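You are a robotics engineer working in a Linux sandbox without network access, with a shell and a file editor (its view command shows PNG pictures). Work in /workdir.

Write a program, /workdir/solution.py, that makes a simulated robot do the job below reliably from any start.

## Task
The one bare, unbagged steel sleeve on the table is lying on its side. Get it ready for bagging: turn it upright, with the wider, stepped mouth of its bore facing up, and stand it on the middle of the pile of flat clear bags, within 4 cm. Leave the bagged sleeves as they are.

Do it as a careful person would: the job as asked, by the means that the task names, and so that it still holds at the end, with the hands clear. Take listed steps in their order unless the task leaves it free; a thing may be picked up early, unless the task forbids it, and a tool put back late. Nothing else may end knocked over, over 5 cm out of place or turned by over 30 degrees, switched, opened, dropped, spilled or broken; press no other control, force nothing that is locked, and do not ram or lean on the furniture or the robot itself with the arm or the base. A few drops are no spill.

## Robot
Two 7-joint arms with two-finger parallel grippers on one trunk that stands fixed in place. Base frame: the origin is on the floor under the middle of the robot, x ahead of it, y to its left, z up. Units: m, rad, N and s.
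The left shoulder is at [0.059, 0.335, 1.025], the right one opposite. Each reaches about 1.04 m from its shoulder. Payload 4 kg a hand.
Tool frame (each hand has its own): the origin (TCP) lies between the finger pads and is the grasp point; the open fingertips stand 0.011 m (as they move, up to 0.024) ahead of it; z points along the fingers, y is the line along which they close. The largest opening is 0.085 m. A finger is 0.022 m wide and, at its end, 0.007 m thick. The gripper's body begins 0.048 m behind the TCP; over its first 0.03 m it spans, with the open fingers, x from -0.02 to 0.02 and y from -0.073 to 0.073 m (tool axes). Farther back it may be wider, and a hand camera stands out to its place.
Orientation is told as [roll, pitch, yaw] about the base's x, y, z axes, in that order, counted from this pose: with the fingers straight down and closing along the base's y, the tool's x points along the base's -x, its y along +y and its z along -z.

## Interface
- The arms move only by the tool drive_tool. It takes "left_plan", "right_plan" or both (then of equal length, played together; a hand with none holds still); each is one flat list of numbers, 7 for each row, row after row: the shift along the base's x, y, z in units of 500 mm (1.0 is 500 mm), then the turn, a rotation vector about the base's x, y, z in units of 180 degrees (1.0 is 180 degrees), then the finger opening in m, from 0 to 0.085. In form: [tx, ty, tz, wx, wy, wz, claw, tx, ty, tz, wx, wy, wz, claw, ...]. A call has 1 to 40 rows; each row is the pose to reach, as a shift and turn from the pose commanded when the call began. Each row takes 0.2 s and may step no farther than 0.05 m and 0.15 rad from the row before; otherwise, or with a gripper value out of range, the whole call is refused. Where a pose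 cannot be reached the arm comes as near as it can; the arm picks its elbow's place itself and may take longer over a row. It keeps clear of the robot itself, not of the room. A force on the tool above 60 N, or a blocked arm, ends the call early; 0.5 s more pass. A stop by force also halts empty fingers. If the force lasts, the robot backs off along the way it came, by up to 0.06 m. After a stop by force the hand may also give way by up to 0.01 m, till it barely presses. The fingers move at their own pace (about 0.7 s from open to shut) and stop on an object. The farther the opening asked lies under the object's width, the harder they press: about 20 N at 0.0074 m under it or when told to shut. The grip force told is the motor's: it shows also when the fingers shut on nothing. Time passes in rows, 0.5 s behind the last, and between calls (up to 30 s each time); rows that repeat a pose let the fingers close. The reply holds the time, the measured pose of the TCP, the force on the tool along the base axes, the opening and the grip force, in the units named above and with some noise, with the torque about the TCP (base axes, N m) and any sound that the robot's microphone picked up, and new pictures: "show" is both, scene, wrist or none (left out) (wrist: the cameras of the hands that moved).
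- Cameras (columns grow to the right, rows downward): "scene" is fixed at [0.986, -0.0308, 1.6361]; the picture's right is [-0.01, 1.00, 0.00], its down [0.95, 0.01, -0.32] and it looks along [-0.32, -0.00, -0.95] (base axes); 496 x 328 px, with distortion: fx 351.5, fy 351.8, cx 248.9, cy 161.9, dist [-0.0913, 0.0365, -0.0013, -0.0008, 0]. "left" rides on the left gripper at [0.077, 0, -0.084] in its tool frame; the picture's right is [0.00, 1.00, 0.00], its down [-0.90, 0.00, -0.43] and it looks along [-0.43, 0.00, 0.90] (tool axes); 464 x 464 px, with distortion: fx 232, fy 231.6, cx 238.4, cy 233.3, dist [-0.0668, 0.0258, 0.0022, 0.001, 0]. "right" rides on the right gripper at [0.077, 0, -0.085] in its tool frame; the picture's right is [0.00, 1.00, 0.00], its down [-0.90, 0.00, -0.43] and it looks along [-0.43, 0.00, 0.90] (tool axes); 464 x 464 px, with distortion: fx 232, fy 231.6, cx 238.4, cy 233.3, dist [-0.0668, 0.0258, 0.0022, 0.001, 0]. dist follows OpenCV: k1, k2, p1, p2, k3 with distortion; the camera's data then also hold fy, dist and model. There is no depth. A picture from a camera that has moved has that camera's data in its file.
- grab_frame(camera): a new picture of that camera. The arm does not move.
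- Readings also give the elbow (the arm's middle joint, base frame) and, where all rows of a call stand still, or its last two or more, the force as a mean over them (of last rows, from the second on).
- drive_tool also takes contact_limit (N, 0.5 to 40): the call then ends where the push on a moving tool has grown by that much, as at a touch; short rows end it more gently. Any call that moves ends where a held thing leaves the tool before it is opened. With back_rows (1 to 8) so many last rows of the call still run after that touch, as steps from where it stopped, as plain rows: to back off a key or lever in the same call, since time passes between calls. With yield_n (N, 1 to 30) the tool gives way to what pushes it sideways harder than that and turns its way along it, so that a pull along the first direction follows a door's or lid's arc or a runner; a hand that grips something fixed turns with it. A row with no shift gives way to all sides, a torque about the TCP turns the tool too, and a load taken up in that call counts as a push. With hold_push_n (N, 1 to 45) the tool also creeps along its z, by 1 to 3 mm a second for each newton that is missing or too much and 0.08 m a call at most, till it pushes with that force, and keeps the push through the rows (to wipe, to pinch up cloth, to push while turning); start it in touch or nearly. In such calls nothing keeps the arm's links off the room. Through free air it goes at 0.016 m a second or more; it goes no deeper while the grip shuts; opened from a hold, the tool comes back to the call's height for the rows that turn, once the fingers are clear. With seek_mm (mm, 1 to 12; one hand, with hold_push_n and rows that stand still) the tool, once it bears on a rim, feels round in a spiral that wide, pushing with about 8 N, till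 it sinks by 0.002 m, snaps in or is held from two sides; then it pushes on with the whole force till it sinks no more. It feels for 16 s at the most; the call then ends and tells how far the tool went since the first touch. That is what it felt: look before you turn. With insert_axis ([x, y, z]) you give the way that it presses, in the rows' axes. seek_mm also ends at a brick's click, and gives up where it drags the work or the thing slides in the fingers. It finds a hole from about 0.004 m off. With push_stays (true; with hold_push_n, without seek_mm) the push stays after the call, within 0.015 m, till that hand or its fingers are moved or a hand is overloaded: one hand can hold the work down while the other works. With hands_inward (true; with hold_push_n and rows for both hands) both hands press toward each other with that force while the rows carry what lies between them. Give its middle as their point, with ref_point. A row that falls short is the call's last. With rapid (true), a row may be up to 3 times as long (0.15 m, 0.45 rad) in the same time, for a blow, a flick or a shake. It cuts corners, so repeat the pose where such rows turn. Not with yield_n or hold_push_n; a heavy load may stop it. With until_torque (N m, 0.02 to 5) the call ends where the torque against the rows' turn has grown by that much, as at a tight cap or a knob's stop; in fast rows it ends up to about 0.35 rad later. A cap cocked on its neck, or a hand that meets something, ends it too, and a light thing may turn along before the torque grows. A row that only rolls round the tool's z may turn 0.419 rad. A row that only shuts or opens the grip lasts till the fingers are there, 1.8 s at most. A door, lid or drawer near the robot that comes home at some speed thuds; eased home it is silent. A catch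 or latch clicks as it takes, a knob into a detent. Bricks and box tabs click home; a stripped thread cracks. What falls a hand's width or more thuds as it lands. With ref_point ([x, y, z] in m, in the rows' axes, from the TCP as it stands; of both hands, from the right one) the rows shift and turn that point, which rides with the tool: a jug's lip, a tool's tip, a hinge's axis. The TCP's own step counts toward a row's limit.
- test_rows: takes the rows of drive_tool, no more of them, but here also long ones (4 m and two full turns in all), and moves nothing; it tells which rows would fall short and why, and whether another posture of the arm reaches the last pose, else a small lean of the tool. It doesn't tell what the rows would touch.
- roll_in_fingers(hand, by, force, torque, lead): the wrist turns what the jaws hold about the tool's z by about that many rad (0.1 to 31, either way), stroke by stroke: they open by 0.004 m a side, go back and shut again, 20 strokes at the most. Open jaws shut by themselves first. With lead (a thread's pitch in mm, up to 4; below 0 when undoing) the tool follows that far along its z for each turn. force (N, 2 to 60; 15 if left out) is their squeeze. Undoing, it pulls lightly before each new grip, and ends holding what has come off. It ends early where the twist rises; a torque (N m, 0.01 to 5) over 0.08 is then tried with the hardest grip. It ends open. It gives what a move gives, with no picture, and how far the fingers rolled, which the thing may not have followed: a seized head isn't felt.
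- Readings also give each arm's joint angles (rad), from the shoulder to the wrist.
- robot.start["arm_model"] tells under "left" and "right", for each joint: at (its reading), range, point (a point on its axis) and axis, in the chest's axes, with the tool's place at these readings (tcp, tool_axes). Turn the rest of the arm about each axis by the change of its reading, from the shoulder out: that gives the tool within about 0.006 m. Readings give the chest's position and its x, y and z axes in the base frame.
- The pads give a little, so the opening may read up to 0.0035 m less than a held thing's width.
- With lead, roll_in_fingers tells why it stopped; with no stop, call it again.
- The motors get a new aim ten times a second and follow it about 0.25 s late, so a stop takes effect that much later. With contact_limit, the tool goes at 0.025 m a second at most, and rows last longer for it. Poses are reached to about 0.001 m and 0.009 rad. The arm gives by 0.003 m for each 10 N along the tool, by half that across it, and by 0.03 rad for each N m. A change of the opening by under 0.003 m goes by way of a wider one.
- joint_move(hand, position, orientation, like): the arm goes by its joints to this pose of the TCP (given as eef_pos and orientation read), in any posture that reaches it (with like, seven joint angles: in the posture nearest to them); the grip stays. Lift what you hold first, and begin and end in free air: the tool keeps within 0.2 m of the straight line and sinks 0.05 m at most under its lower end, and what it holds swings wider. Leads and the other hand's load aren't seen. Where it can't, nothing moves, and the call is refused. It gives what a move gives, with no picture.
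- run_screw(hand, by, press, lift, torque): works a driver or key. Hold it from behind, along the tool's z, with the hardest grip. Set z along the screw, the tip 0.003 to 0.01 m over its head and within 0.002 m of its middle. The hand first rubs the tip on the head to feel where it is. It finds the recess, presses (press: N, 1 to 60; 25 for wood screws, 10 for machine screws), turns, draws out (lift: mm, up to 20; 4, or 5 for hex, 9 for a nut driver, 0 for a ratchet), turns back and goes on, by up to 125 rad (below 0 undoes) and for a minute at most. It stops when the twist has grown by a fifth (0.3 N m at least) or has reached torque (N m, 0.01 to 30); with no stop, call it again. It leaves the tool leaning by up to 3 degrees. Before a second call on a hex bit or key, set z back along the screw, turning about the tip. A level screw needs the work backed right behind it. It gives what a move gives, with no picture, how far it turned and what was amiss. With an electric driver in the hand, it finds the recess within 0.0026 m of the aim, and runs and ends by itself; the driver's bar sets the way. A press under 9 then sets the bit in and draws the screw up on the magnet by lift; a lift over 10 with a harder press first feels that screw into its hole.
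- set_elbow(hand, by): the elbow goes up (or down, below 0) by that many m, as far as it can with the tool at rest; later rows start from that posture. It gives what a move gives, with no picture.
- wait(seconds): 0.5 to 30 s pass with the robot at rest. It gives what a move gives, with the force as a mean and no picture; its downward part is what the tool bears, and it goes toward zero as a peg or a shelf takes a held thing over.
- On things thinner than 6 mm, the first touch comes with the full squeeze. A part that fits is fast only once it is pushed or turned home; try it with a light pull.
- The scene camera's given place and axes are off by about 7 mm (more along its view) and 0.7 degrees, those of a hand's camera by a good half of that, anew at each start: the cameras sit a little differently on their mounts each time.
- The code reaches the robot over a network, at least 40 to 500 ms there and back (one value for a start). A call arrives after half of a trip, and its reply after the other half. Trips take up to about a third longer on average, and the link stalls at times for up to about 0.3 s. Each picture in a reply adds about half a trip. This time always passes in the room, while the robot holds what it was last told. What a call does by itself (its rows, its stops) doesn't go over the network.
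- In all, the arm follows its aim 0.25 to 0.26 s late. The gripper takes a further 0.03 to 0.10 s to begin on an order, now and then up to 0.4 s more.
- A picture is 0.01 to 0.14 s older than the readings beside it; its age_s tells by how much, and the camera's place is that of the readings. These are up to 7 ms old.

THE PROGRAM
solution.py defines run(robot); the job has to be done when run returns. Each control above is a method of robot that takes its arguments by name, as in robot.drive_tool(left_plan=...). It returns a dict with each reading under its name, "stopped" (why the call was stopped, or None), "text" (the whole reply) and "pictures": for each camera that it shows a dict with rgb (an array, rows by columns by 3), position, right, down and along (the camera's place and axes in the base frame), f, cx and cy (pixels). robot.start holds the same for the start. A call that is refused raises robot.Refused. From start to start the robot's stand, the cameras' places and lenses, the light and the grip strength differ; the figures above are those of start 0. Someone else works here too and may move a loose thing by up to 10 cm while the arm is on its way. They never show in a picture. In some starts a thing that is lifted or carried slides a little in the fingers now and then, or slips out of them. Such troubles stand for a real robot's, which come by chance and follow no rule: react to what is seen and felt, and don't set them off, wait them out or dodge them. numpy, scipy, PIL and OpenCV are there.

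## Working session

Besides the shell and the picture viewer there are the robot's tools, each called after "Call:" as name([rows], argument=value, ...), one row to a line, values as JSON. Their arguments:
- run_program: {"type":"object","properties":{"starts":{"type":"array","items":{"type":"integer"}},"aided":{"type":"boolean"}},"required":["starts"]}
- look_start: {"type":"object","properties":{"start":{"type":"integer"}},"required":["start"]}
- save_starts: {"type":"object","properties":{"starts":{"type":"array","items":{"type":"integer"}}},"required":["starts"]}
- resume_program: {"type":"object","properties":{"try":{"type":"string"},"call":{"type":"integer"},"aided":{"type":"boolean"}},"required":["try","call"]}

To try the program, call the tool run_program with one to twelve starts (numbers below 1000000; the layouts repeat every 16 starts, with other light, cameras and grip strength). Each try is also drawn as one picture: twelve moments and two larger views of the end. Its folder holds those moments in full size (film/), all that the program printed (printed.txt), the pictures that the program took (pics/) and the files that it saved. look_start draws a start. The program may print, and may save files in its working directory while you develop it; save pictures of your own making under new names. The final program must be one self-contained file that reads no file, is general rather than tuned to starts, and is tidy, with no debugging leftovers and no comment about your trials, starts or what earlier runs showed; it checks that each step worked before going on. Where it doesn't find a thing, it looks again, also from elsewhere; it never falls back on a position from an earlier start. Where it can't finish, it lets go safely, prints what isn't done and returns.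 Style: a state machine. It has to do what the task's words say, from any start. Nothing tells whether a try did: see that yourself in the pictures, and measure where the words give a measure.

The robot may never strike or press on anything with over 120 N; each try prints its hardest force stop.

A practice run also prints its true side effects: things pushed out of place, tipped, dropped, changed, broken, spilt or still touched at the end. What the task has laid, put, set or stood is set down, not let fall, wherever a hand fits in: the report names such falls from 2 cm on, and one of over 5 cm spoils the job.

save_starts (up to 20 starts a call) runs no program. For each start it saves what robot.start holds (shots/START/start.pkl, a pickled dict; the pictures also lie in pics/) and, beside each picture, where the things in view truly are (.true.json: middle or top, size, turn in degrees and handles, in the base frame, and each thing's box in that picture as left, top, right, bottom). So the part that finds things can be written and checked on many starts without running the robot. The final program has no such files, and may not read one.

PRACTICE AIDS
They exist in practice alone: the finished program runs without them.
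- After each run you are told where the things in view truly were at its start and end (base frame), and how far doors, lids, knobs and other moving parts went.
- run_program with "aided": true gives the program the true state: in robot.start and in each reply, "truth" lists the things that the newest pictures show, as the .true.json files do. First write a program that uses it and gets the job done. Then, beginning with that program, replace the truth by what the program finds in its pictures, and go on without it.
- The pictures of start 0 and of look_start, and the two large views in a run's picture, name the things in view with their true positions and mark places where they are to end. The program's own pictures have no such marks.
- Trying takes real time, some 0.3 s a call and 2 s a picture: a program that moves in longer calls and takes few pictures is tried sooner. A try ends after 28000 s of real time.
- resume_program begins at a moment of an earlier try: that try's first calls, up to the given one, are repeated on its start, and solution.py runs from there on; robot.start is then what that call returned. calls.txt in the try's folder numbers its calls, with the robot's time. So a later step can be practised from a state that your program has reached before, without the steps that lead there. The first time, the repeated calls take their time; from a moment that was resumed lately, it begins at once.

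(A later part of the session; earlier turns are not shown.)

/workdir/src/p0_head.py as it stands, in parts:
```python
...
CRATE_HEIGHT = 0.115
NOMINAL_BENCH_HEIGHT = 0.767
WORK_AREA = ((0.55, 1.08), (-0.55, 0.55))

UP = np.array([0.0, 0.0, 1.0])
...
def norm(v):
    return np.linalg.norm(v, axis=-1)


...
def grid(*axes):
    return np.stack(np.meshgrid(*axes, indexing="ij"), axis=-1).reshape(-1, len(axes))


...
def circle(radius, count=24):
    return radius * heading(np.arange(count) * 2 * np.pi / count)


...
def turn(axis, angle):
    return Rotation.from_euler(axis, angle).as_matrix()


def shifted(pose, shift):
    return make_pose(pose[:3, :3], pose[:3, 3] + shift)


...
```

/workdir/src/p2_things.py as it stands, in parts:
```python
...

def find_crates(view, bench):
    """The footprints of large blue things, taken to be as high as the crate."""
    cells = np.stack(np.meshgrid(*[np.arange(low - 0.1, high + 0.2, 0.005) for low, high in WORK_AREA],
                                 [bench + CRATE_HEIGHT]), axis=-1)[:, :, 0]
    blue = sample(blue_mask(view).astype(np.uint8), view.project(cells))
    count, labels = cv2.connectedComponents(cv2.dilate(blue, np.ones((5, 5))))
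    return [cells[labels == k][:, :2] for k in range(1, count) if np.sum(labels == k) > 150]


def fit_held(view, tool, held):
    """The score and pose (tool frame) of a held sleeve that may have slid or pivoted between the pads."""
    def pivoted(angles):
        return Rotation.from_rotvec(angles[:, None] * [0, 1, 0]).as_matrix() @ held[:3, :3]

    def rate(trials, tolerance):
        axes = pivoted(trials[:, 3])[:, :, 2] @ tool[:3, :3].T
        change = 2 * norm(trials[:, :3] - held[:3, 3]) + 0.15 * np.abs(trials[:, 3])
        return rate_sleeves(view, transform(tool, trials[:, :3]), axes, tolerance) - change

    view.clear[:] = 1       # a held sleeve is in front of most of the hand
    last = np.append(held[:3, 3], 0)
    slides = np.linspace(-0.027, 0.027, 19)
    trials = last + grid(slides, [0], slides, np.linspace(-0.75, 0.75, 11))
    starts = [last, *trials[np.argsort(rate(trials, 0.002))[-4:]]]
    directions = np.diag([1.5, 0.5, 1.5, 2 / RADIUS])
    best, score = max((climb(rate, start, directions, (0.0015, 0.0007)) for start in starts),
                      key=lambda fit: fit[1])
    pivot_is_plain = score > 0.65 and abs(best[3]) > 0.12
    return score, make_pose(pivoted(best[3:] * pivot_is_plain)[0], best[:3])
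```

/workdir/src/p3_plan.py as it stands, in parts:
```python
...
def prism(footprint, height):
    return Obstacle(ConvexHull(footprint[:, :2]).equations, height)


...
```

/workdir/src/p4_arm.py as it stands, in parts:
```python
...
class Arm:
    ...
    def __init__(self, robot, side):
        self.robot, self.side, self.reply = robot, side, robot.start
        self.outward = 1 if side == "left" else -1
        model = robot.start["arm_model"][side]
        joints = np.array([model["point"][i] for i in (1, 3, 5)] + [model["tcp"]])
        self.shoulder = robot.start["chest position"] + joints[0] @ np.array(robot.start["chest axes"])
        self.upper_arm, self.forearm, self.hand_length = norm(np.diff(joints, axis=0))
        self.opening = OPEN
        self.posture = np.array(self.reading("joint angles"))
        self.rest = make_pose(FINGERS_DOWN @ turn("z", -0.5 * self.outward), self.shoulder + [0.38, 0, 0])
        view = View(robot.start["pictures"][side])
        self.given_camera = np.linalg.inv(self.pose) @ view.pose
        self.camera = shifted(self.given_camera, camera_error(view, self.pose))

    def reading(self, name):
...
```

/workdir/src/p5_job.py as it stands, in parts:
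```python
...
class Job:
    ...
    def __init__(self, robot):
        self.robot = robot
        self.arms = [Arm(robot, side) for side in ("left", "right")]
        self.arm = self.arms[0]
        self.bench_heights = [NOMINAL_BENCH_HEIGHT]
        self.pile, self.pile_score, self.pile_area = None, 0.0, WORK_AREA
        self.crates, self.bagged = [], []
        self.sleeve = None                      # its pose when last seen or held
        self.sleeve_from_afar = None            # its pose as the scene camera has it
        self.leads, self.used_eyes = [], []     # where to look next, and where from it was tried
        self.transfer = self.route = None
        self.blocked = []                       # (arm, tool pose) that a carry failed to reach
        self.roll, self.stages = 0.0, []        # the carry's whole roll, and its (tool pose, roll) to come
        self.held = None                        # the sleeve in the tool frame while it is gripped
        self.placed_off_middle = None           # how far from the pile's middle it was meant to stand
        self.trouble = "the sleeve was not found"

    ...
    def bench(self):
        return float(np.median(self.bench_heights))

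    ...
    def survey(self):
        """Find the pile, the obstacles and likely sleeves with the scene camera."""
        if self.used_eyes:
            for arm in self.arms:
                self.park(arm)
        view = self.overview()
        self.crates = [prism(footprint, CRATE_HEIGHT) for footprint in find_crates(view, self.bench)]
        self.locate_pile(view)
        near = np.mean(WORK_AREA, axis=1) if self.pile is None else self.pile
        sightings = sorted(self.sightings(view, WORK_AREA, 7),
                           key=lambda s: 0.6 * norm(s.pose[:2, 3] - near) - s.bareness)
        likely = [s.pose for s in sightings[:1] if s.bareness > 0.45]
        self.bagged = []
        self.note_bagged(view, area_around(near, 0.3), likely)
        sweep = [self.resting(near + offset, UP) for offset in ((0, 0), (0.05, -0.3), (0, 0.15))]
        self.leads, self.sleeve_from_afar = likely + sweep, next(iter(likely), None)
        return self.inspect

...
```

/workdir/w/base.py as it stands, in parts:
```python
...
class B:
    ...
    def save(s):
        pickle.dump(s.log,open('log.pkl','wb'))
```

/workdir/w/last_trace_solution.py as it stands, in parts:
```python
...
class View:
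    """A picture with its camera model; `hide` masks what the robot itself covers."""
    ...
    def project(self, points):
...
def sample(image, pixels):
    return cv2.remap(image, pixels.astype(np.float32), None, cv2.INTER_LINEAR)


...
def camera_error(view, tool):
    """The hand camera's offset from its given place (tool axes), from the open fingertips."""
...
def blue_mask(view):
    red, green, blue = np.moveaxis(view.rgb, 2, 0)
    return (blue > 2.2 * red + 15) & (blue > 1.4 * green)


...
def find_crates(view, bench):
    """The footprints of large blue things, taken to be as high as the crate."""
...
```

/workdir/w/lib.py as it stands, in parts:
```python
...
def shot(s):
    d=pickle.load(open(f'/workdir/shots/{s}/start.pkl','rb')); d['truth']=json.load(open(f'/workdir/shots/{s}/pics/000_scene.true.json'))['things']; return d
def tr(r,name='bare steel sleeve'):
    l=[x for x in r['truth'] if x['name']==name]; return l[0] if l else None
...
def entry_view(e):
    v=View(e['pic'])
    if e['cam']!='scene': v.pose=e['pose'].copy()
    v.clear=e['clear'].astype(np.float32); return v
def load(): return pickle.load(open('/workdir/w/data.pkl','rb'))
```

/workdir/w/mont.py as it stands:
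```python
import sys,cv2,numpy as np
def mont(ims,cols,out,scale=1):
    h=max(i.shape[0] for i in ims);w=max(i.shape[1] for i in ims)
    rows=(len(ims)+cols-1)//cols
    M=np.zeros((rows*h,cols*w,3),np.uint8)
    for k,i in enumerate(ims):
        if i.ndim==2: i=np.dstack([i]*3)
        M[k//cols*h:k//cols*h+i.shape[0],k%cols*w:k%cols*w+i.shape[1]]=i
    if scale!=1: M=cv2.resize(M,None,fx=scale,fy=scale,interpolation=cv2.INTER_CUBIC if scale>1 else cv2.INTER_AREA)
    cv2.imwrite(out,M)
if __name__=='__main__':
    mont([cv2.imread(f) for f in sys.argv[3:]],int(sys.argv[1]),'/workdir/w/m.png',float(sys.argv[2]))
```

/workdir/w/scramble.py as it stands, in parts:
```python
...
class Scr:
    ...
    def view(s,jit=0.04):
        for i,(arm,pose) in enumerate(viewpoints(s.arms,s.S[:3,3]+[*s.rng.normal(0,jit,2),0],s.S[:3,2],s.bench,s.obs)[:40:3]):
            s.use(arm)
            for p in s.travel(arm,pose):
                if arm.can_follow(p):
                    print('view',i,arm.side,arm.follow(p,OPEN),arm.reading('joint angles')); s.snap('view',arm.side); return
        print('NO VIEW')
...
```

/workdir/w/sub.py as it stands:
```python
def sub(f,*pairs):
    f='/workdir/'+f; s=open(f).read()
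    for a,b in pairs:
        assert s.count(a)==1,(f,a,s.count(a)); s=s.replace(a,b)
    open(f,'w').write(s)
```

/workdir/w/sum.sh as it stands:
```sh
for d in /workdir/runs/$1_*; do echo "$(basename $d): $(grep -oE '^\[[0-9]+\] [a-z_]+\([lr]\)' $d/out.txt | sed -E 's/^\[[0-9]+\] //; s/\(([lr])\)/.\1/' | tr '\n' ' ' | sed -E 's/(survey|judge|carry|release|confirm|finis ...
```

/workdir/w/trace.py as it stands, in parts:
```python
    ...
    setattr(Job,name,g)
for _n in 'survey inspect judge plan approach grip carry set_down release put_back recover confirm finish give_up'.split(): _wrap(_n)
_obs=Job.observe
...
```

Call:
run_program(starts=[115,121,102,106,100,123])

```text
start 115: the program ran to its end; ended at 141 s after 65 calls; force stops 0; side effects: none; picture: runs/018_start115/film.png
truly, at the start (base frame, m): bare steel sleeve middle [0.868, 0.009, 0.802], turned -103.0 degrees; pile of clear bags top [0.872, 0.038, 0.768], turned -96.0 degrees
truly, at the end (base frame, m): bare steel sleeve middle [0.87, 0.03, 0.786], turned 140.0 degrees; pile of clear bags top [0.872, 0.038, 0.768], turned -96.0 degrees; counter's clear key middle [0.753, -0.478, 0.794], slid to -0.0 (shut 0.0, open 0.002); counter's plus key middle [0.753, -0.512, 0.794], slid to -0.0 (shut 0.0, open 0.002); piece counter middle [0.775, -0.495, 0.779], turned -90.0 degrees
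truly, parts that move: counter's clear key slides from 0 (shut) to 2 (open) mm: -0 at the start, -0 to -0 on the way, -0 at the end; counter's plus key slides from 0 (shut) to 2 (open) mm: -0 at the start, -0 to -0 on the way, -0 at the end
mode b shift [-0.018  0.043  0.   ] axis [-0.9  -0.43  0.  ]

start 121: the program ran to its end; ended at 112 s after 53 calls; force stops 0; side effects: none; picture: runs/018_start121/film.png
truly, at the start (base frame, m): bare steel sleeve middle [0.868, 0.009, 0.802], turned -103.0 degrees; pile of clear bags top [0.872, 0.038, 0.768], turned -96.0 degrees; counter's clear key middle [0.753, -0.478, 0.794], slid to -0.0 (shut 0.0, open 0.002)
truly, at the end (base frame, m): bare steel sleeve middle [0.873, 0.028, 0.786], turned 138.0 degrees; pile of clear bags top [0.872, 0.038, 0.768], turned -96.0 degrees; counter's clear key middle [0.753, -0.478, 0.794], slid to -0.0 (shut 0.0, open 0.002); counter's plus key middle [0.753, -0.512, 0.794], slid to -0.0 (shut 0.0, open 0.002); piece counter middle [0.775, -0.495, 0.779], turned -90.0 degrees
truly, parts that move: counter's clear key slides from 0 (shut) to 2 (open) mm: -0 at the start, -0 to -0 on the way, -0 at the end; counter's plus key slides from 0 (shut) to 2 (open) mm: -0 at the start, -0 to -0 on the way, -0 at the end
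mode s shift [-0.028 -0.014  0.   ] axis [-0.99 -0.16  0.  ]

start 102: the program ran to its end; ended at 340 s after 173 calls; force stops 0; side effects: none; picture: runs/018_start102/film.png
truly, at the start (base frame, m): bare steel sleeve middle [0.868, 0.009, 0.802], turned -103.0 degrees; pile of clear bags top [0.872, 0.038, 0.768], turned -96.0 degrees; counter's clear key middle [0.753, -0.478, 0.794], slid to -0.0 (shut 0.0, open 0.002); counter's plus key middle [0.753, -0.512, 0.794], slid to -0.0 (shut 0.0, open 0.002)
truly, at the end (base frame, m): bare steel sleeve middle [0.869, 0.03, 0.786], turned 0.0 degrees; pile of clear bags top [0.872, 0.038, 0.768], turned -96.0 degrees; counter's clear key middle [0.753, -0.478, 0.794], slid to -0.0 (shut 0.0, open 0.002); counter's plus key middle [0.753, -0.512, 0.794], slid to -0.0 (shut 0.0, open 0.002); piece counter middle [0.775, -0.495, 0.779], turned -90.0 degrees
truly, parts that move: counter's clear key slides from 0 (shut) to 2 (open) mm: -0 at the start, -0 to -0 on the way, -0 at the end; counter's plus key slides from 0 (shut) to 2 (open) mm: -0 at the start, -0 to -0 on the way, -0 at the end
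mode s shift [-0.065 -0.041  0.   ] axis [-0. -0. -1.]

start 106: the program ran to its end; ended at 306 s after 172 calls; force stops 0; side effects: none; picture: runs/018_start106/film.png
truly, at the start (base frame, m): bare steel sleeve middle [0.868, 0.059, 0.802], turned -103.0 degrees; pile of clear bags top [0.872, 0.088, 0.768], turned -96.0 degrees; counter's plus key middle [0.753, -0.462, 0.794], slid to -0.0 (shut 0.0, open 0.002); piece counter middle [0.775, -0.445, 0.779], turned -90.0 degrees
truly, at the end (base frame, m): bare steel sleeve middle [0.873, 0.082, 0.787], turned -1.0 degrees; pile of clear bags top [0.872, 0.088, 0.768], turned -96.0 degrees; counter's clear key middle [0.753, -0.428, 0.794], slid to -0.0 (shut 0.0, open 0.002); counter's plus key middle [0.753, -0.462, 0.794], slid to -0.0 (shut 0.0, open 0.002); piece counter middle [0.775, -0.445, 0.779], turned -90.0 degrees
truly, parts that move: counter's plus key slides from 0 (shut) to 2 (open) mm: -0 at the start, -0 to -0 on the way, -0 at the end; counter's clear key slides from 0 (shut) to 2 (open) mm: -0 at the start, -0 to -0 on the way, -0 at the end
mode s shift [-0.033  0.037  0.   ] axis [-0. -0. -1.]

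start 100: the program ran to its end; ended at 131 s after 68 calls; force stops 0; side effects: none; picture: runs/018_start100/film.png
truly, at the start (base frame, m): bare steel sleeve middle [0.868, 0.059, 0.802], turned -103.0 degrees; pile of clear bags top [0.872, 0.088, 0.768], turned -96.0 degrees; bagged steel sleeve middle [0.885, 0.341, 0.804], turned -160.0 degrees
truly, at the end (base frame, m): bare steel sleeve middle [0.87, 0.075, 0.786], turned 124.0 degrees; pile of clear bags top [0.872, 0.088, 0.768], turned -96.0 degrees; counter's clear key middle [0.753, -0.428, 0.794], slid to -0.0 (shut 0.0, open 0.002); counter's plus key middle [0.753, -0.462, 0.794], slid to -0.0 (shut 0.0, open 0.002); piece counter middle [0.775, -0.445, 0.779], turned -90.0 degrees
truly, parts that move: counter's clear key slides from 0 (shut) to 2 (open) mm: -0 at the start, -0 to -0 on the way, -0 at the end; counter's plus key slides from 0 (shut) to 2 (open) mm: -0 at the start, -0 to -0 on the way, -0 at the end
mode s shift [ 0.041 -0.004  0.   ] axis [-0.76  0.65  0.  ]

start 123: the program ran to its end; ended at 255 s after 112 calls; force stops 0; side effects: none; picture: runs/018_start123/film.png
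truly, at the start (base frame, m): bare steel sleeve middle [0.818, 0.009, 0.802], turned -103.0 degrees; pile of clear bags top [0.822, 0.038, 0.768], turned -96.0 degrees; counter's clear key middle [0.703, -0.478, 0.794], slid to -0.0 (shut 0.0, open 0.002); counter's plus key middle [0.703, -0.512, 0.794], slid to -0.0 (shut 0.0, open 0.002); piece counter middle [0.725, -0.495, 0.779], turned -90.0 degrees; bagged steel sleeve middle [0.841, 0.118, 0.785], turned -90.0 degrees; flat clear bag middle [0.818, 0.006, 0.767]; flat clear bag middle [0.82, 0.017, 0.768]
truly, at the end (base frame, m): bare steel sleeve middle [0.818, 0.03, 0.786], turned 112.0 degrees; pile of clear bags top [0.822, 0.038, 0.768], turned -96.0 degrees; counter's clear key middle [0.703, -0.478, 0.794], slid to -0.0 (shut 0.0, open 0.002); counter's plus key middle [0.703, -0.512, 0.794], slid to -0.0 (shut 0.0, open 0.002); piece counter middle [0.725, -0.495, 0.779], turned -90.0 degrees
truly, parts that move: counter's clear key slides from 0 (shut) to 2 (open) mm: -0 at the start, -0 to -0 on the way, -0 at the end; counter's plus key slides from 0 (shut) to 2 (open) mm: -0 at the start, -0 to -0 on the way, -0 at the end
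mode s shift [ 0.013 -0.025  0.   ] axis [-0. -0. -1.]
```

```bash
cd /workdir && bash w/sum.sh 018 | sed 's/plan approach/PA/g; s/carry carry carry/CCC/g; s/set_down release judge/SRJ/g' | cut -c1-600
```

```text
018_start100: survey inspect.l judge PA grip.l CCC carry SRJ moved.l survey inspect.l judge PA grip.l CCC SRJ confirm finish  cannot=9
    held 0.62 -6.9  0.1  7.8 0.0
    held 0.57 -5.4  0.3  1.7 0.0
018_start102: survey inspect.r judge PA grip.l CCC SRJ PA grip.r CCC SRJ inspect.r judge PA grip.l CCC SRJ moved.l survey inspect.l judge PA grip.r CCC SRJ PA grip.l CCC SRJ inspect.l judge PA grip.r CCC SRJ confirm finish  cannot=23
    held 0.58 -0.2  0.2 -0.3 0.0
018_start106: survey inspect.l judge PA grip.l CCC SRJ PA grip.r CCC SRJ inspect.l judge PA grip.l CCC SRJ moved.l survey inspect.l judge PA grip.r CCC SRJ PA grip.l CCC carry SRJ inspect.l judge PA grip.r CCC SRJ confirm finish  cannot=24
018_start115: survey inspect.l judge PA grip.l CCC SRJ moved.l PA inspect.r judge PA grip.r CCC SRJ confirm finish  cannot=8
018_start121: survey inspect.r judge PA grip.l CCC SRJ moved.l survey inspect.r judge PA grip.r CCC SRJ confirm finish  cannot=1
018_start123: survey inspect.l judge PA grip.r CCC SRJ inspect.r judge PA grip.r CCC SRJ moved.l survey inspect.r judge PA grip.l carry carry put_back.l carry recover.l inspect.l judge PA grip.r CCC SRJ confirm finish  cannot=10
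    short left [ 0.778 -0.015  0.805] a/t/r [-85.  55. -86.] at [ 0.788 -0.014  0.831] a/t/r [-83.  57. -86.] None [-0.061, 1.464, -0.894, 0.578, -0.106, 1.007, 1.693]
    short left [ 0.801 -0.012  0.797] a/t/r [-8. 35.  8.] at [ 0.789 -0.015  0.793] a/t/r [-29.  34. -19.] stopped in row 20 (left hand): the held thing left the tool; the commanded pose is now the measured one [0.284, 1
[184] carry(l)->recover [ 0.789 -0.015  0.793] a/t/r [-29.  34. -19.] op 0.0613 F [-0.3, -0.7, 1.6] j3 -0.32 j7 2.06 stopped in row 20 (left hand): the held thing left the tool; the commanded pose is now the measured one
    held 0.63 -34.8   0.3   8.  0.0
    held 0.80  6.4 -0.3  8.6 0.0
```

```bash
cd /workdir && sed -n '/MOVED/,$p' runs/018_start123/out.txt | grep -v cannot | cut -c1-260 | head -24; python3 - <<'EOF'
import pickle
from PIL import Image
L=pickle.load(open('runs/018_start123/log.pkl','rb'))
idx=[i for i,e in enumerate(L) if e['cam']=='left']; print(idx,len(L))
for k,i in enumerate(idx[1:]): Image.fromarray(L[i]['pic']['rgb']).save(f'/tmp/k{k}.png')
EOF
python3 w/mont.py 5 0.6 /tmp/k{0,1,2,3,4}.png
```

```text
[0] moved(l) MOVED s [ 0.013 -0.025  0.   ] -0.27190524878847366
[21] survey(l)->inspect pile [0.806 0.026] 0.00 bench 0.7670 bagged 6 crates 0 lead [ 0.817 -0.017  0.784] [-0. -0. -1.] 
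[132] inspect(r)->judge [ 0.742 -0.066  0.931] a/t/r [30. 30. 40.] op 0.0853 F [0.8, 0.2, -0.6] j3 -0.30 j7 1.99 
    saw ('0.80 0.65 True True', array([ 0.83 , -0.016,  0.786]), array([-0., -0., -1.]))
[132] judge(r)->plan pile [0.818 0.029] 0.58 bench 0.7670 bagged 7 crates 0 
[21] plan(l)->approach cost 9.00 ax [0.57 0.   0.82] pick [ 0.834 -0.016  0.79 ] a/t/r [-8. 35.  8.] place [ 0.778 -0.015  0.797] a/t/r [-85.  55. -86.] roll -1.63 
    saw ('0.88 0.73 True True', array([ 0.83 , -0.014,  0.787]), array([-0., -0., -1.]))
[164] approach(l)->grip pile [0.818 0.029] 0.58 bench 0.7676 bagged 7 crates 0 
[168] grip(l)->carry [ 0.834 -0.017  0.796] a/t/r [-8. 35.  8.] op 0.0675 F [-0.5, 0.6, -3.4] j3 -0.30 j7 2.37 
    held 0.68 [-0.7  0.1  1.2] 0.0
[173] carry(l)->carry [ 0.806 -0.015  0.821] a/t/r [-54.  39. -39.] op 0.0675 F [0.3, -0.8, -4.0] j3 -0.67 j7 2.09 
    held 0.67 [-0.6  0.1  1.7] 0.0
    short left [ 0.778 -0.015  0.805] a/t/r [-85.  55. -86.] at [ 0.788 -0.014  0.831] a/t/r [-83.  57. -86.] None [-0.061, 1.464, -0.894, 0.578, -0.106, 1.007, 1.693]
[178] carry(l)->put_back [ 0.788 -0.014  0.831] a/t/r [-83.  57. -86.] op 0.0631 F [2.4, 0.4, 22.1] j3 -0.89 j7 1.69 
[178] put_back(l)->carry  
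    held 0.63 [-34.8   0.3   8. ] 0.0
    short left [ 0.801 -0.012  0.797] a/t/r [-8. 35.  8.] at [ 0.789 -0.015  0.793] a/t/r [-29.  34. -19.] stopped in row 20 (left hand): the held thing left the tool; the commanded pose is now the measured one [0.284, 1.108, -0.323, 1.073, 0.499, 0.415, 2.063
[184] carry(l)->recover [ 0.789 -0.015  0.793] a/t/r [-29.  34. -19.] op 0.0613 F [-0.3, -0.7, 1.6] j3 -0.32 j7 2.06 stopped in row 20 (left hand): the held thing left the tool; the commanded pose is now the measured one
[188] recover(l)->inspect [0.755 0.006 0.85 ] a/t/r [-29.  34. -19.] op 0.0853 F [0.0, 0.3, 0.7] j3 -0.34 j7 2.04 
[194] inspect(l)->judge [0.788 0.124 0.896] a/t/r [-75.  50. -80.] op 0.0853 F [-0.7, -1.1, -0.3] j3 -0.84 j7 1.82 
    saw ('0.87 0.59 True True', array([ 0.832, -0.006,  0.801]), array([-0.983,  0.185,  0.   ]))
[194] judge(l)->plan pile [0.818 0.029] 0.58 bench 0.7675 bagged 7 crates 0 
[142] plan(r)->approach cost 0.44 ax [ 0.77  0.   -0.64] pick [ 0.828 -0.005  0.796] a/t/r [-11.  40.  11.] place [0.821 0.033 0.789] a/t/r [ 45.  50. 135.] roll 2.17 
    saw ('0.77 0.62 True True', array([ 0.833, -0.006,  0.802]), array([-0.985,  0.175,  0.   ]))
[0, 13, 14, 15, 16, 17] 23
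```

View /workdir/w/m.png

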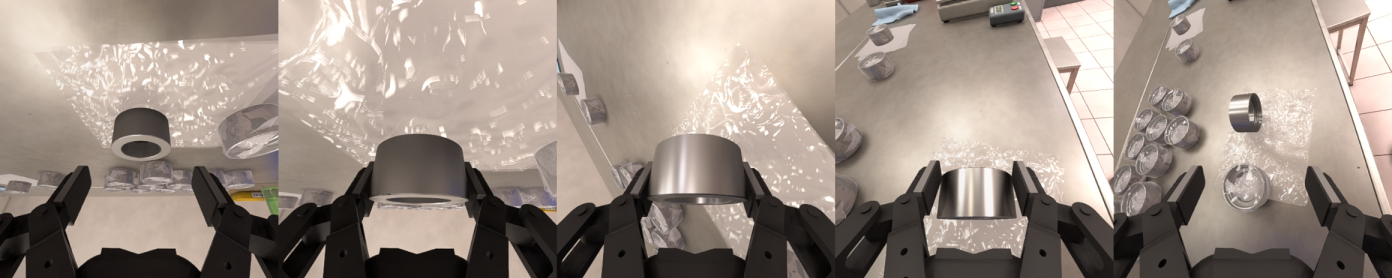

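```bash
cd /workdir && for f in runs/0{08,09,11,12}_*/out.txt; do echo -n "$(echo $f | cut -d/ -f2 | cut -d_ -f2):$(head -1 $f | grep -o 'crates [0-9]' | cut -d' ' -f2) "; done; echo; cd w; export OMP_NUM_THREADS=1; cat > cr.py <<'EOF'
from lib import *
def find_crates2(view, bench):
    cells = grid(*[np.arange(low - 0.1, high + 0.3, 0.01) for low, high in WORK_AREA], [bench])
    blue = cv2.morphologyEx(blue_mask(view).astype(np.uint8), cv2.MORPH_CLOSE, np.ones((9, 9)))
    found=[]
    for contour in cv2.findContours(blue, cv2.RETR_EXTERNAL, cv2.CHAIN_APPROX_SIMPLE)[0]:
        shape = cv2.fillConvexPoly(np.zeros_like(view.grey), cv2.convexHull(contour), 1)
        inside = sample(shape, view.project(np.array([cells+UP*0.02, cells + UP * (CRATE_HEIGHT-0.015)]))).min(axis=0) > 0.5
        if inside.sum() > 40: found.append(cells[inside])
    return found
ims=[]
for d in sorted(glob.glob('../runs/012_*')):
    L=pickle.load(open(d+'/log.pkl','rb')); j=json.load(open(d+'/pics/000_scene.json'))
    pic=dict(j.get('camera',j) if isinstance(j.get('camera',j),dict) else j); pic['rgb']=cv2.imread(d+'/pics/000_scene.png')[:,:,::-1]
    if 'f' not in pic: print(pic.keys())
    sv=View(pic); hv=entry_view(L[0]); lay=int(d[-3:])%3
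    g=np.array({1:(.872,.038),2:(.872,.088),0:(.822,.038)}[lay])
    im=np.full((300,330,3),255,np.uint8); px=lambda p:np.int32((np.atleast_2d(p)[:,1::-1]-[-0.25,0.45])*300)
    true=(np.array([0.982,0.448,0])+[*(g-[.872,.038]),0]+grid((-.2,.2),(-.15,.15),[0])@turn('z',np.radians(20)).T)
    cv2.polylines(im,[cv2.convexHull(px(true))],True,(0,0,0)); cv2.circle(im,tuple(map(int,px(g)[0])),10,(0,0,0))
    for fs,c in ((find_crates(sv,.767),(255,0,0)),(find_crates2(sv,.767),(0,160,0)),(find_crates2(hv,.767),(0,0,255))):
        for f in fs: cv2.polylines(im,[cv2.convexHull(px(f))],True,c)
    cv2.putText(im,d[-3:],(5,15),0,0.5,(0,0,0)); ims.append(im)
cv2.imwrite('m.png',np.vstack([np.hstack(ims[i:i+4]) for i in (0,4,8)]))
EOF
python3 cr.py
```

```text
start100:1 start101:1 start102:2 start103:1 start104:1 start105:0 start106:1 start107:2 start108:1 start109:0 start110:2 start111:0 start112:1 start113:0 start114:1 start103:1 start108:1 start109:0 start110:2 start19:1 start21:1 start115:1 start116:1 start117:1 start118:1 start119:1 start120:1 start121:2 start122:1 start123:0 start124:1 start125:1 start126:1 
```

View /workdir/w/m.png

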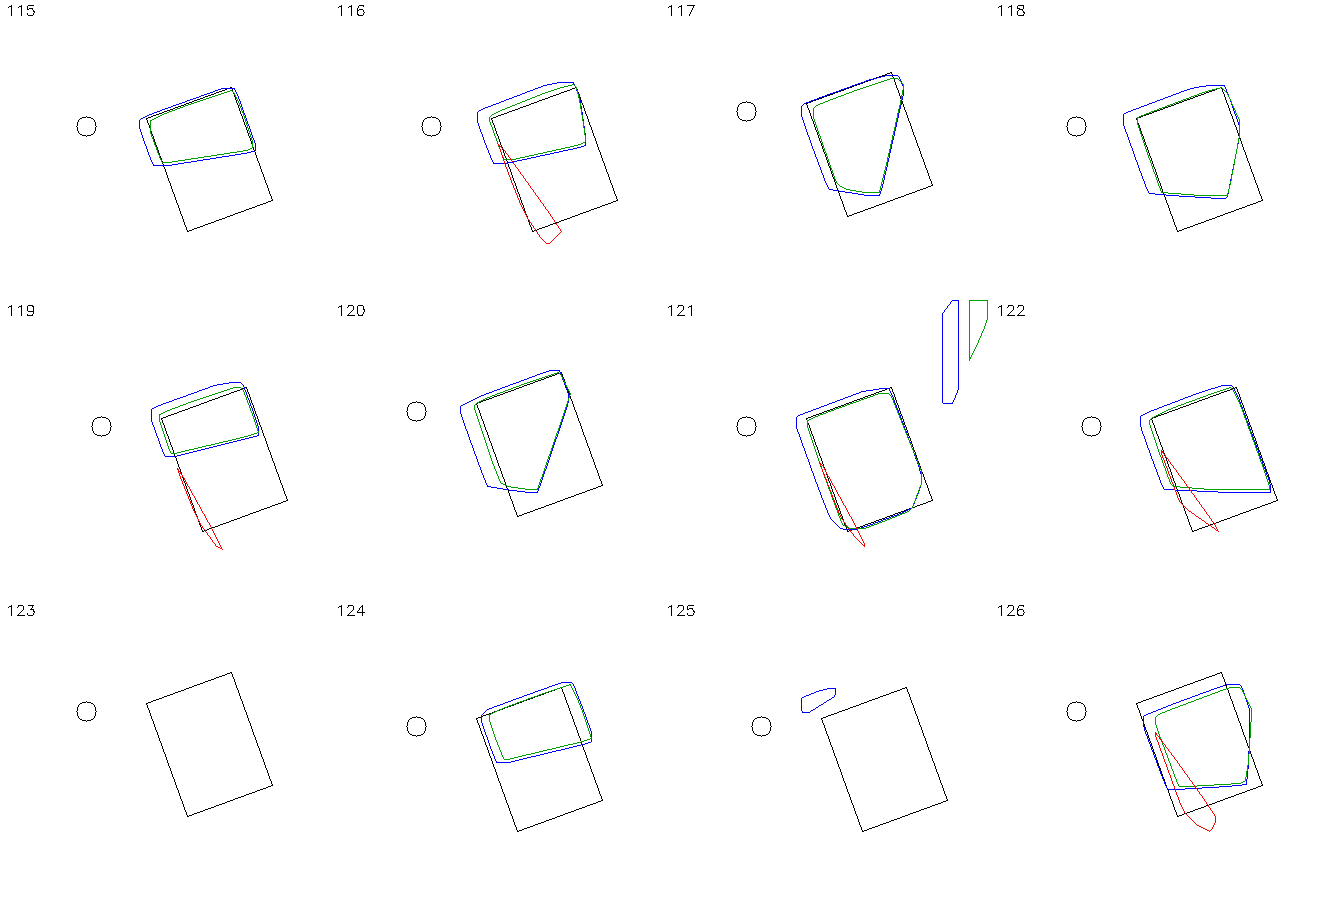

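```bash
cd /workdir/w; export OMP_NUM_THREADS=1; python3 - <<'EOF'
s=open('cr.py').read()
s=s.replace("hv=entry_view(L[0]);","p2=json.load(open(d+'/pics/000_left.json')); p2['rgb']=cv2.imread(d+'/pics/000_left.png')[:,:,::-1]; hv=View(p2);")
s=s.replace("sorted(glob.glob('../runs/012_*'))","['../runs/009_start%d'%k for k in (105,109,111,113)]+sorted(glob.glob('../runs/012_*'))[4:]")
s=s.replace("cv2.imwrite('m.png',np.vstack([np.hstack(ims[i:i+4]) for i in (0,4,8)]))","cv2.imwrite('m.png',np.vstack([np.hstack([x[:260,60:] for x in ims[i:i+4]]) for i in (0,4,8)]))").replace("(5,15)","(65,15)")
open('cr.py','w').write(s)
EOF
python3 cr.py
```

```text
(no output)
```

View /workdir/w/m.png

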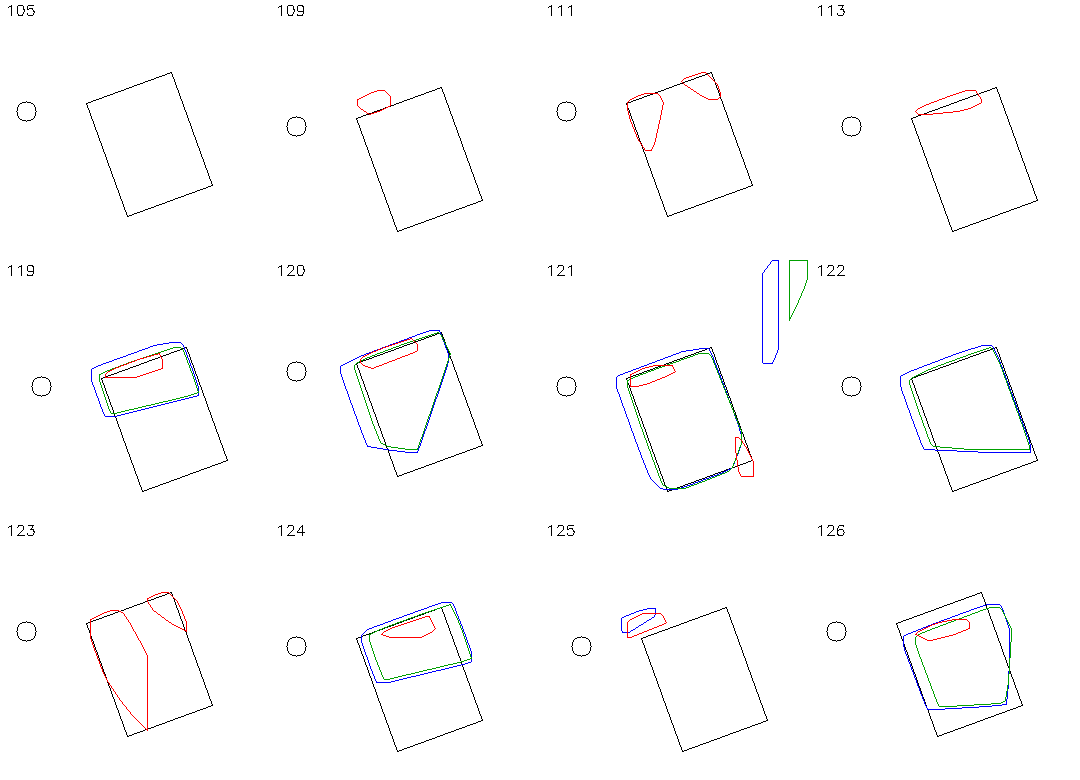

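```bash
cd /workdir/w; export OMP_NUM_THREADS=1; python3 - <<'EOF'
from sub import sub
s=open('../src/p2_things.py').read()
old=s[s.index('def find_crates'):s.index('def fit_held')]
new='''def find_crates(view, bench):
    """The footprints of large blue things: places whose foot and top both look blue, with a margin."""
    cells = grid(*[np.arange(low - 0.1, high + 0.3, 0.01) for low, high in WORK_AREA], [bench])
    pixels = view.project(np.array([cells + part * CRATE_HEIGHT * UP for part in (0.15, 0.85)]))
    blue = cv2.morphologyEx(blue_mask(view).astype(np.uint8), cv2.MORPH_CLOSE, np.ones((9, 9)))
    footprints = []
    for contour in cv2.findContours(blue, cv2.RETR_EXTERNAL, cv2.CHAIN_APPROX_SIMPLE)[0]:
        shape = cv2.fillConvexPoly(np.zeros_like(view.grey), cv2.convexHull(contour), 1)
        covered = cells[sample(shape, pixels).min(axis=0) > 0.5]
        if len(covered) > 30:
            footprints.append(np.vstack(covered[:, None] + circle(0.02, 8)))
    return footprints


'''
sub('src/p2_things.py',(old,new))
sub('src/p5_job.py',
('''        self.crates = [prism(footprint, CRATE_HEIGHT) for footprint in find_crates(view, self.bench)]
''','''        self.crates = [prism(footprint, CRATE_HEIGHT)
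                       for source in [view] + [arm.first_view for arm in self.arms]
                       for footprint in find_crates(source, self.bench)]
'''))
sub('src/p4_arm.py',
('''        view = View(robot.start["pictures"][side])
        self.given_camera = np.linalg.inv(self.pose) @ view.pose
        self.camera = shifted(self.given_camera, camera_error(view, self.pose))
''','''        self.first_view = View(robot.start["pictures"][side])
        self.given_camera = np.linalg.inv(self.pose) @ self.first_view.pose
        self.camera = shifted(self.given_camera, camera_error(self.first_view, self.pose))
'''))
EOF
cat > cr2.py <<'EOF'
from lib import *
o=[]
for d in sorted(glob.glob('../shots/*')):
    st=shot(int(d.split('/')[-1])); g=np.array(tr(st)['centre'])+[.004,.029,0]
    r=[]
    for cam in('scene','left','right'):
        F=find_crates(View(st['pictures'][cam]),.767)
        r.append(int(1e3*min([norm(f[:,:2]-g[:2]).min() for f in F]+[0.999])))
    o.append(r)
print(o)
EOF
python3 cr2.py
```

```text
[[172, 999, 999], [182, 206, 999], [999, 192, 999], [999, 218, 999], [193, 281, 999], [182, 192, 999], [192, 192, 999], [192, 182, 999], [182, 208, 999], [999, 218, 999], [182, 182, 999], [192, 192, 999], [182, 999, 999], [999, 182, 999], [192, 196, 999], [182, 204, 999], [182, 230, 999], [192, 192, 999], [172, 192, 999], [192, 183, 999], [999, 182, 999], [172, 192, 999], [999, 182, 999], [192, 192, 999], [182, 192, 999], [999, 192, 999], [192, 206, 999], [999, 999, 326], [182, 183, 999], [192, 182, 999], [202, 182, 999], [183, 182, 999], [172, 192, 999], [182, 192, 999], [182, 182, 999], [203, 183, 999]]
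```

```bash
cd /workdir/w; python3 - <<'EOF'
from sub import sub
sub('src/p5_job.py',
("        self.bench_heights = [NOMINAL_BENCH_HEIGHT]\n","        self.bench_heights = []                 # as measured by the sleeve's size in close views\n"),
("np.median(self.bench_heights))","np.median(self.bench_heights or [BENCH_GUESS]))"))
sub('src/p0_head.py',("NOMINAL_BENCH_HEIGHT = 0.767\n","BENCH_GUESS = 0.77          # its height until a hand camera has measured it\n"))
EOF
cd ..; (cat src/p[0-9]_*.py w/trace.py; cat <<'EOF'
def prepare(job):
    global BENCH_GUESS
    k=int(round(job.robot.start['left_eef_pos'][0]*1e4))%4
    BENCH_GUESS=0.768+(-0.05,-0.03,0.03,0.05)[k]; print('GUESS',BENCH_GUESS)
EOF
) > solution.py; for d in runs/012_start{115,116,118,119,120,121,123,124,125,126}; do python3 -c "
import json,sys;print('$d',json.load(open('$d/pics/000_left.json'))['position'])"; done | head -0; python3 - <<'EOF'
import pickle
print([(s,int(round(pickle.load(open(f'/workdir/shots/{s}/start.pkl','rb'))['left_eef_pos'][0]*1e4))%4) for s in range(10)])
EOF
```

```text
[(0, 0), (1, 0), (2, 3), (3, 3), (4, 1), (5, 3), (6, 0), (7, 3), (8, 1), (9, 2)]Exception ignored on flushing sys.stdout:
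BrokenPipeError: [Errno 32] Broken pipe
Exception ignored on flushing sys.stdout:
BrokenPipeError: [Errno 32] Broken pipe
Exception ignored on flushing sys.stdout:
BrokenPipeError: [Errno 32] Broken pipe
Exception ignored on flushing sys.stdout:
BrokenPipeError: [Errno 32] Broken pipe
Exception ignored on flushing sys.stdout:
BrokenPipeError: [Errno 32] Broken pipe
Exception ignored on flushing sys.stdout:
BrokenPipeError: [Errno 32] Broken pipe
Exception ignored on flushing sys.stdout:
BrokenPipeError: [Errno 32] Broken pipe
Exception ignored on flushing sys.stdout:
BrokenPipeError: [Errno 32] Broken pipe
Exception ignored on flushing sys.stdout:
BrokenPipeError: [Errno 32] Broken pipe
Exception ignored on flushing sys.stdout:
BrokenPipeError: [Errno 32] Broken pipe
```

Call:
run_program(starts=[0,2,4,9])

```text
start 0: the program ran to its end; ended at 127 s after 48 calls; force stops 0; side effects: sleeve on the floor; sleeve was dropped, not set down; bare steel sleeve was let fall 56 cm into its place; picture: runs/019_start0/film.png
truly, at the start (base frame, m): bare steel sleeve middle [0.868, 0.009, 0.802], turned -103.0 degrees; pile of clear bags top [0.872, 0.038, 0.768], turned -96.0 degrees; bagged steel sleeve middle [0.872, 0.326, 0.804], turned -160.0 degrees; bagged steel sleeve middle [0.884, 0.291, 0.804], turned -160.0 degrees; bagged steel sleeve middle [0.859, 0.36, 0.804], turned -128.0 degrees; bagged steel sleeve middle [0.891, 0.118, 0.785], turned -90.0 degrees; bagged steel sleeve middle [0.846, 0.394, 0.804], turned -160.0 degrees; counter's clear key middle [0.753, -0.478, 0.794], slid to -0.0 (shut 0.0, open 0.002); bagged steel sleeve middle [0.834, 0.429, 0.804], turned 20.0 degrees; flat clear bag middle [0.873, 0.039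, 0.766]; flat clear bag middle [0.87, 0.017, 0.768]; flat clear bag middle [0.868, 0.006, 0.767]; bagged steel sleeve middle [0.821, 0.463, 0.804], turned 52.0 degrees; counter's plus key middle [0.753, -0.512, 0.794], slid to -0.0 (shut 0.0, open 0.002)
truly, at the end (base frame, m): bare steel sleeve middle [0.591, -0.451, 0.017], turned 90.0 degrees; pile of clear bags top [0.872, 0.038, 0.768], turned -96.0 degrees; counter's clear key middle [0.753, -0.478, 0.794], slid to -0.0 (shut 0.0, open 0.002); counter's plus key middle [0.753, -0.512, 0.794], slid to -0.0 (shut 0.0, open 0.002); piece counter middle [0.775, -0.495, 0.779], turned -90.0 degrees
truly, parts that move: counter's clear key slides from 0 (shut) to 2 (open) mm: -0 at the start, -0 to -0 on the way, -0 at the end; counter's plus key slides from 0 (shut) to 2 (open) mm: -0 at the start, -0 to -0 on the way, -0 at the end; scale's tare key slides from 0 (shut) to 2 (open) mm: -0 at the start, -0 to -0 on the way, -0 at the end; scale's power key slides from 0 (shut) to 2 (open) mm: -0 at the start, -0 to -0 on the way, -0 at the end

start 2: the program ran to its end; ended at 312 s after 243 calls; force stops 0; side effects: none; picture: runs/019_start2/film.png
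truly, at the start (base frame, m): bare steel sleeve middle [0.818, 0.009, 0.802], turned -103.0 degrees; pile of clear bags top [0.822, 0.038, 0.768], turned -96.0 degrees; bagged steel sleeve middle [0.834, 0.291, 0.804], turned -160.0 degrees; bagged steel sleeve middle [0.822, 0.326, 0.804], turned -160.0 degrees; bagged steel sleeve middle [0.841, 0.118, 0.785], turned -90.0 degrees; counter's clear key middle [0.703, -0.478, 0.794], slid to -0.0 (shut 0.0, open 0.002); bagged steel sleeve middle [0.809, 0.36, 0.804], turned -128.0 degrees; bagged steel sleeve middle [0.796, 0.394, 0.804], turned -160.0 degrees; flat clear bag middle [0.823, 0.039, 0.766]; flat clear bag middle [0.82, 0.017, 0.768]; flat clear bag middle [0.818, 0.006, 0.767]; bagged steel sleeve middle [0.784, 0.429, 0.804], turned 20.0 degrees; counter's plus key middle [0.703, -0.512, 0.794], slid to -0.0 (shut 0.0, open 0.002); piece counter middle [0.725, -0.495, 0.779], turned -90.0 degrees; bagged steel sleeve middle [0.771, 0.463, 0.804], turned 52.0 degrees; bagged steel sleeve middle [0.758, 0.497, 0.804], turned -160.0 degrees
truly, at the end (base frame, m): bare steel sleeve middle [0.818, 0.009, 0.802], turned -103.0 degrees; pile of clear bags top [0.822, 0.038, 0.768], turned -96.0 degrees; counter's clear key middle [0.703, -0.478, 0.794], slid to -0.0 (shut 0.0, open 0.002); counter's plus key middle [0.703, -0.512, 0.794], slid to -0.0 (shut 0.0, open 0.002); piece counter middle [0.725, -0.495, 0.779], turned -90.0 degrees; bagged steel sleeve middle [0.771, 0.463, 0.804], turned 52.0 degrees; bagged steel sleeve middle [0.784, 0.429, 0.804], turned 20.0 degrees; bagged steel sleeve middle [0.758, 0.497, 0.804], turned -160.0 degrees; bagged steel sleeve middle [0.796, 0.394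, 0.804], turned -160.0 degrees; bagged steel sleeve middle [0.809, 0.36, 0.804], turned -128.0 degrees; bagged steel sleeve middle [0.822, 0.326, 0.804], turned -160.0 degrees
truly, parts that move: counter's clear key slides from 0 (shut) to 2 (open) mm: -0 at the start, -0 to -0 on the way, -0 at the end; counter's plus key slides from 0 (shut) to 2 (open) mm: -0 at the start, -0 to -0 on the way, -0 at the end

start 4: the program ran to its end; ended at 135 s after 61 calls; force stops 0; side effects: none; picture: runs/019_start4/film.png
truly, at the start (base frame, m): bare steel sleeve middle [0.868, 0.059, 0.802], turned -103.0 degrees; pile of clear bags top [0.872, 0.088, 0.768], turned -96.0 degrees; bagged steel sleeve middle [0.859, 0.41, 0.804], turned -128.0 degrees; bagged steel sleeve middle [0.846, 0.444, 0.804], turned -160.0 degrees; bagged steel sleeve middle [0.872, 0.376, 0.804], turned -160.0 degrees; bagged steel sleeve middle [0.834, 0.479, 0.804], turned 20.0 degrees; bagged steel sleeve middle [0.885, 0.341, 0.804], turned -160.0 degrees; bagged steel sleeve middle [0.821, 0.513, 0.804], turned 52.0 degrees; bagged steel sleeve middle [0.808, 0.547, 0.804], turned -160.0 degrees; bagged steel sleeve middle [0.891, 0.168, 0.785], turned -90.0 degrees; counter's clear key middle [0.753, -0.428, 0.794], slid to -0.0 (shut 0.0, open 0.002); bagged steel sleeve middle [0.926, 0.435, 0.804], turned 20.0 degrees; bagged steel sleeve middle [0.913, 0.469, 0.804], turned 20.0 degrees; bagged steel sleeve middle [0.938, 0.401, 0.804], turned -160.0 degrees; flat clear bag middle [0.873, 0.089, 0.766]; bagged steel sleeve middle [0.9, 0.504, 0.804], turned 20.0 degrees
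truly, at the end (base frame, m): bare steel sleeve middle [0.863, 0.073, 0.786], turned 102.0 degrees; pile of clear bags top [0.872, 0.088, 0.768], turned -96.0 degrees; counter's clear key middle [0.753, -0.428, 0.794], slid to -0.0 (shut 0.0, open 0.002); counter's plus key middle [0.753, -0.462, 0.794], slid to -0.0 (shut 0.0, open 0.002); piece counter middle [0.775, -0.445, 0.779], turned -90.0 degrees
truly, parts that move: counter's clear key slides from 0 (shut) to 2 (open) mm: -0 at the start, -0 to -0 on the way, -0 at the end; counter's plus key slides from 0 (shut) to 2 (open) mm: -0 at the start, -0 to -0 on the way, -0 at the end

start 9: the program ran to its end; ended at 68 s after 29 calls; force stops 0; side effects: none; picture: runs/019_start9/film.png
truly, at the start (base frame, m): bare steel sleeve middle [0.868, 0.009, 0.802], turned -103.0 degrees; pile of clear bags top [0.872, 0.038, 0.768], turned -96.0 degrees; bagged steel sleeve middle [0.872, 0.326, 0.804], turned -160.0 degrees; bagged steel sleeve middle [0.884, 0.291, 0.804], turned -160.0 degrees; bagged steel sleeve middle [0.859, 0.36, 0.804], turned -128.0 degrees; bagged steel sleeve middle [0.846, 0.394, 0.804], turned -160.0 degrees; bagged steel sleeve middle [0.891, 0.118, 0.785], turned -90.0 degrees
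truly, at the end (base frame, m): bare steel sleeve middle [0.871, 0.029, 0.786], turned 141.0 degrees; pile of clear bags top [0.872, 0.038, 0.768], turned -96.0 degrees; counter's clear key middle [0.753, -0.478, 0.794], slid to -0.0 (shut 0.0, open 0.002); counter's plus key middle [0.753, -0.512, 0.794], slid to -0.0 (shut 0.0, open 0.002); piece counter middle [0.775, -0.495, 0.779], turned -90.0 degrees
truly, parts that move: counter's plus key slides from 0 (shut) to 2 (open) mm: -0 at the start, -0 to -0 on the way, -0 at the end; counter's clear key slides from 0 (shut) to 2 (open) mm: -0 at the start, -0 to -0 on the way, -0 at the end
```

```bash
cd /workdir && for d in runs/019_*; do echo $d; grep -E "GUESS|saw|survey|judge|Not done|Error" $d/out.txt | cut -c1-130 | head -12; done
```

```text
runs/019_start0
GUESS 0.718
[0] survey(l)->inspect pile [ 0.582 -0.454] 0.00 bench 0.7180 bagged 0 crates 2 lead [0.858 0.006 0.752] [ 0.976 -0.216  0.   ] 
[15] inspect(l)->judge [0.786 0.05  0.899] a/t/r [-30.  30.   0.] op 0.0850 F [-0.6, 0.6, 0.2] j3 -0.71 j7 2.43 
    saw ('0.74 0.59 True True', array([0.867, 0.009, 0.802]), array([-0.98 ,  0.199,  0.   ]))
[15] judge(l)->plan pile [ 0.591 -0.451] 0.00 bench 0.7685 bagged 3 crates 2 
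    saw ('0.94 0.67 True True', array([0.867, 0.009, 0.802]), array([-0.975,  0.223,  0.   ]))
Not done: the sleeve is not known to stand mouth up on the pile's middle; the sleeve could not be set down.
runs/019_start2
GUESS 0.8180000000000001
[0] survey(l)->inspect pile [0.818 0.014] 0.00 bench 0.8180 bagged 2 crates 1 lead [ 0.817 -0.001  0.852] [ 0.969 -0.246  0.   ] 
[13] inspect(l)->judge [0.759 0.042 0.996] a/t/r [-30.  30.  -0.] op 0.0852 F [-0.4, -0.2, -0.3] j3 -0.67 j7 2.49 
    saw None
[13] judge(l)->inspect pile [0.818 0.014] 0.00 bench 0.8180 bagged 2 crates 1 
[23] inspect(l)->judge [0.736 0.004 0.975] a/t/r [  14.   30. -100.] op 0.0852 F [-0.3, 1.1, -0.3] j3 -0.07 j7 0.64 
    saw ('0.58 0.30 False False', array([ 0.797, -0.   ,  0.84 ]), array([-0.978,  0.209,  0.   ]))
[23] judge(l)->inspect pile [0.798 0.015] 0.00 bench 0.8180 bagged 2 crates 1 
[31] inspect(l)->judge [ 0.682 -0.024  0.964] a/t/r [ 15.  50. -40.] op 0.0852 F [0.2, -0.3, -0.7] j3 0.05 j7 1.00 
    saw None
[31] judge(l)->inspect pile [0.798 0.015] 0.00 bench 0.8180 bagged 2 crates 1 
[31] inspect(l)->survey [ 0.682 -0.024  0.964] a/t/r [ 15.  50. -40.] op 0.0852 F [0.2, -0.3, -0.7] j3 0.05 j7 1.00 
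runs/019_start4
GUESS 0.738
[0] survey(l)->inspect pile [0.874 0.088] 0.00 bench 0.7380 bagged 5 crates 2 lead [0.863 0.071 0.772] [ 0.976 -0.216  0.   ] 
[14] inspect(l)->judge [0.782 0.092 0.921] a/t/r [-15.  30.  -0.] op 0.0852 F [-0.3, 0.3, 0.0] j3 -1.10 j7 2.19 
    saw None
[14] judge(l)->inspect pile [0.874 0.088] 0.00 bench 0.7380 bagged 5 crates 2 
[30] inspect(l)->judge [0.781 0.179 0.864] a/t/r [-45.  50. 180.] op 0.0852 F [0.2, 0.7, -0.4] j3 -0.94 j7 -0.23 
    saw None
[30] judge(l)->inspect pile [0.874 0.088] 0.00 bench 0.7380 bagged 5 crates 2 
[37] inspect(l)->judge [ 0.828 -0.12   0.863] a/t/r [ -45.   50. -180.] op 0.0852 F [-0.2, -0.1, -0.5] j3 -0.60 j7 -0.59 
    saw None
[37] judge(l)->inspect pile [0.874 0.088] 0.00 bench 0.7380 bagged 5 crates 2 
[45] inspect(l)->judge [0.795 0.315 0.887] a/t/r [-44.  40. 120.] op 0.0852 F [0.2, 0.3, -0.6] j3 -0.75 j7 -0.87 
runs/019_start9
GUESS 0.798
[0] survey(l)->inspect pile [0.864 0.042] 0.00 bench 0.7980 bagged 11 crates 2 lead [0.862 0.023 0.832] [-0.976  0.216  0.   ] 
[12] inspect(l)->judge [0.78  0.046 0.983] a/t/r [-15.  30.   0.] op 0.0851 F [0.1, -0.4, -0.2] j3 -0.45 j7 2.48 
    saw ('0.80 0.55 True True', array([0.867, 0.008, 0.803]), array([-0.976,  0.216,  0.   ]))
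[12] judge(l)->plan pile [0.87 0.03] 0.55 bench 0.7686 bagged 11 crates 2 
    saw ('0.75 0.60 True True', array([0.867, 0.009, 0.802]), array([-0.973,  0.232,  0.   ]))
[58] release(r)->judge  
    saw ('0.94 0.79 True True', array([0.87 , 0.031, 0.784]), array([0., 0., 1.]))
[58] judge(r)->confirm pile [0.87 0.03] 0.55 bench 0.7677 bagged 11 crates 2 
```

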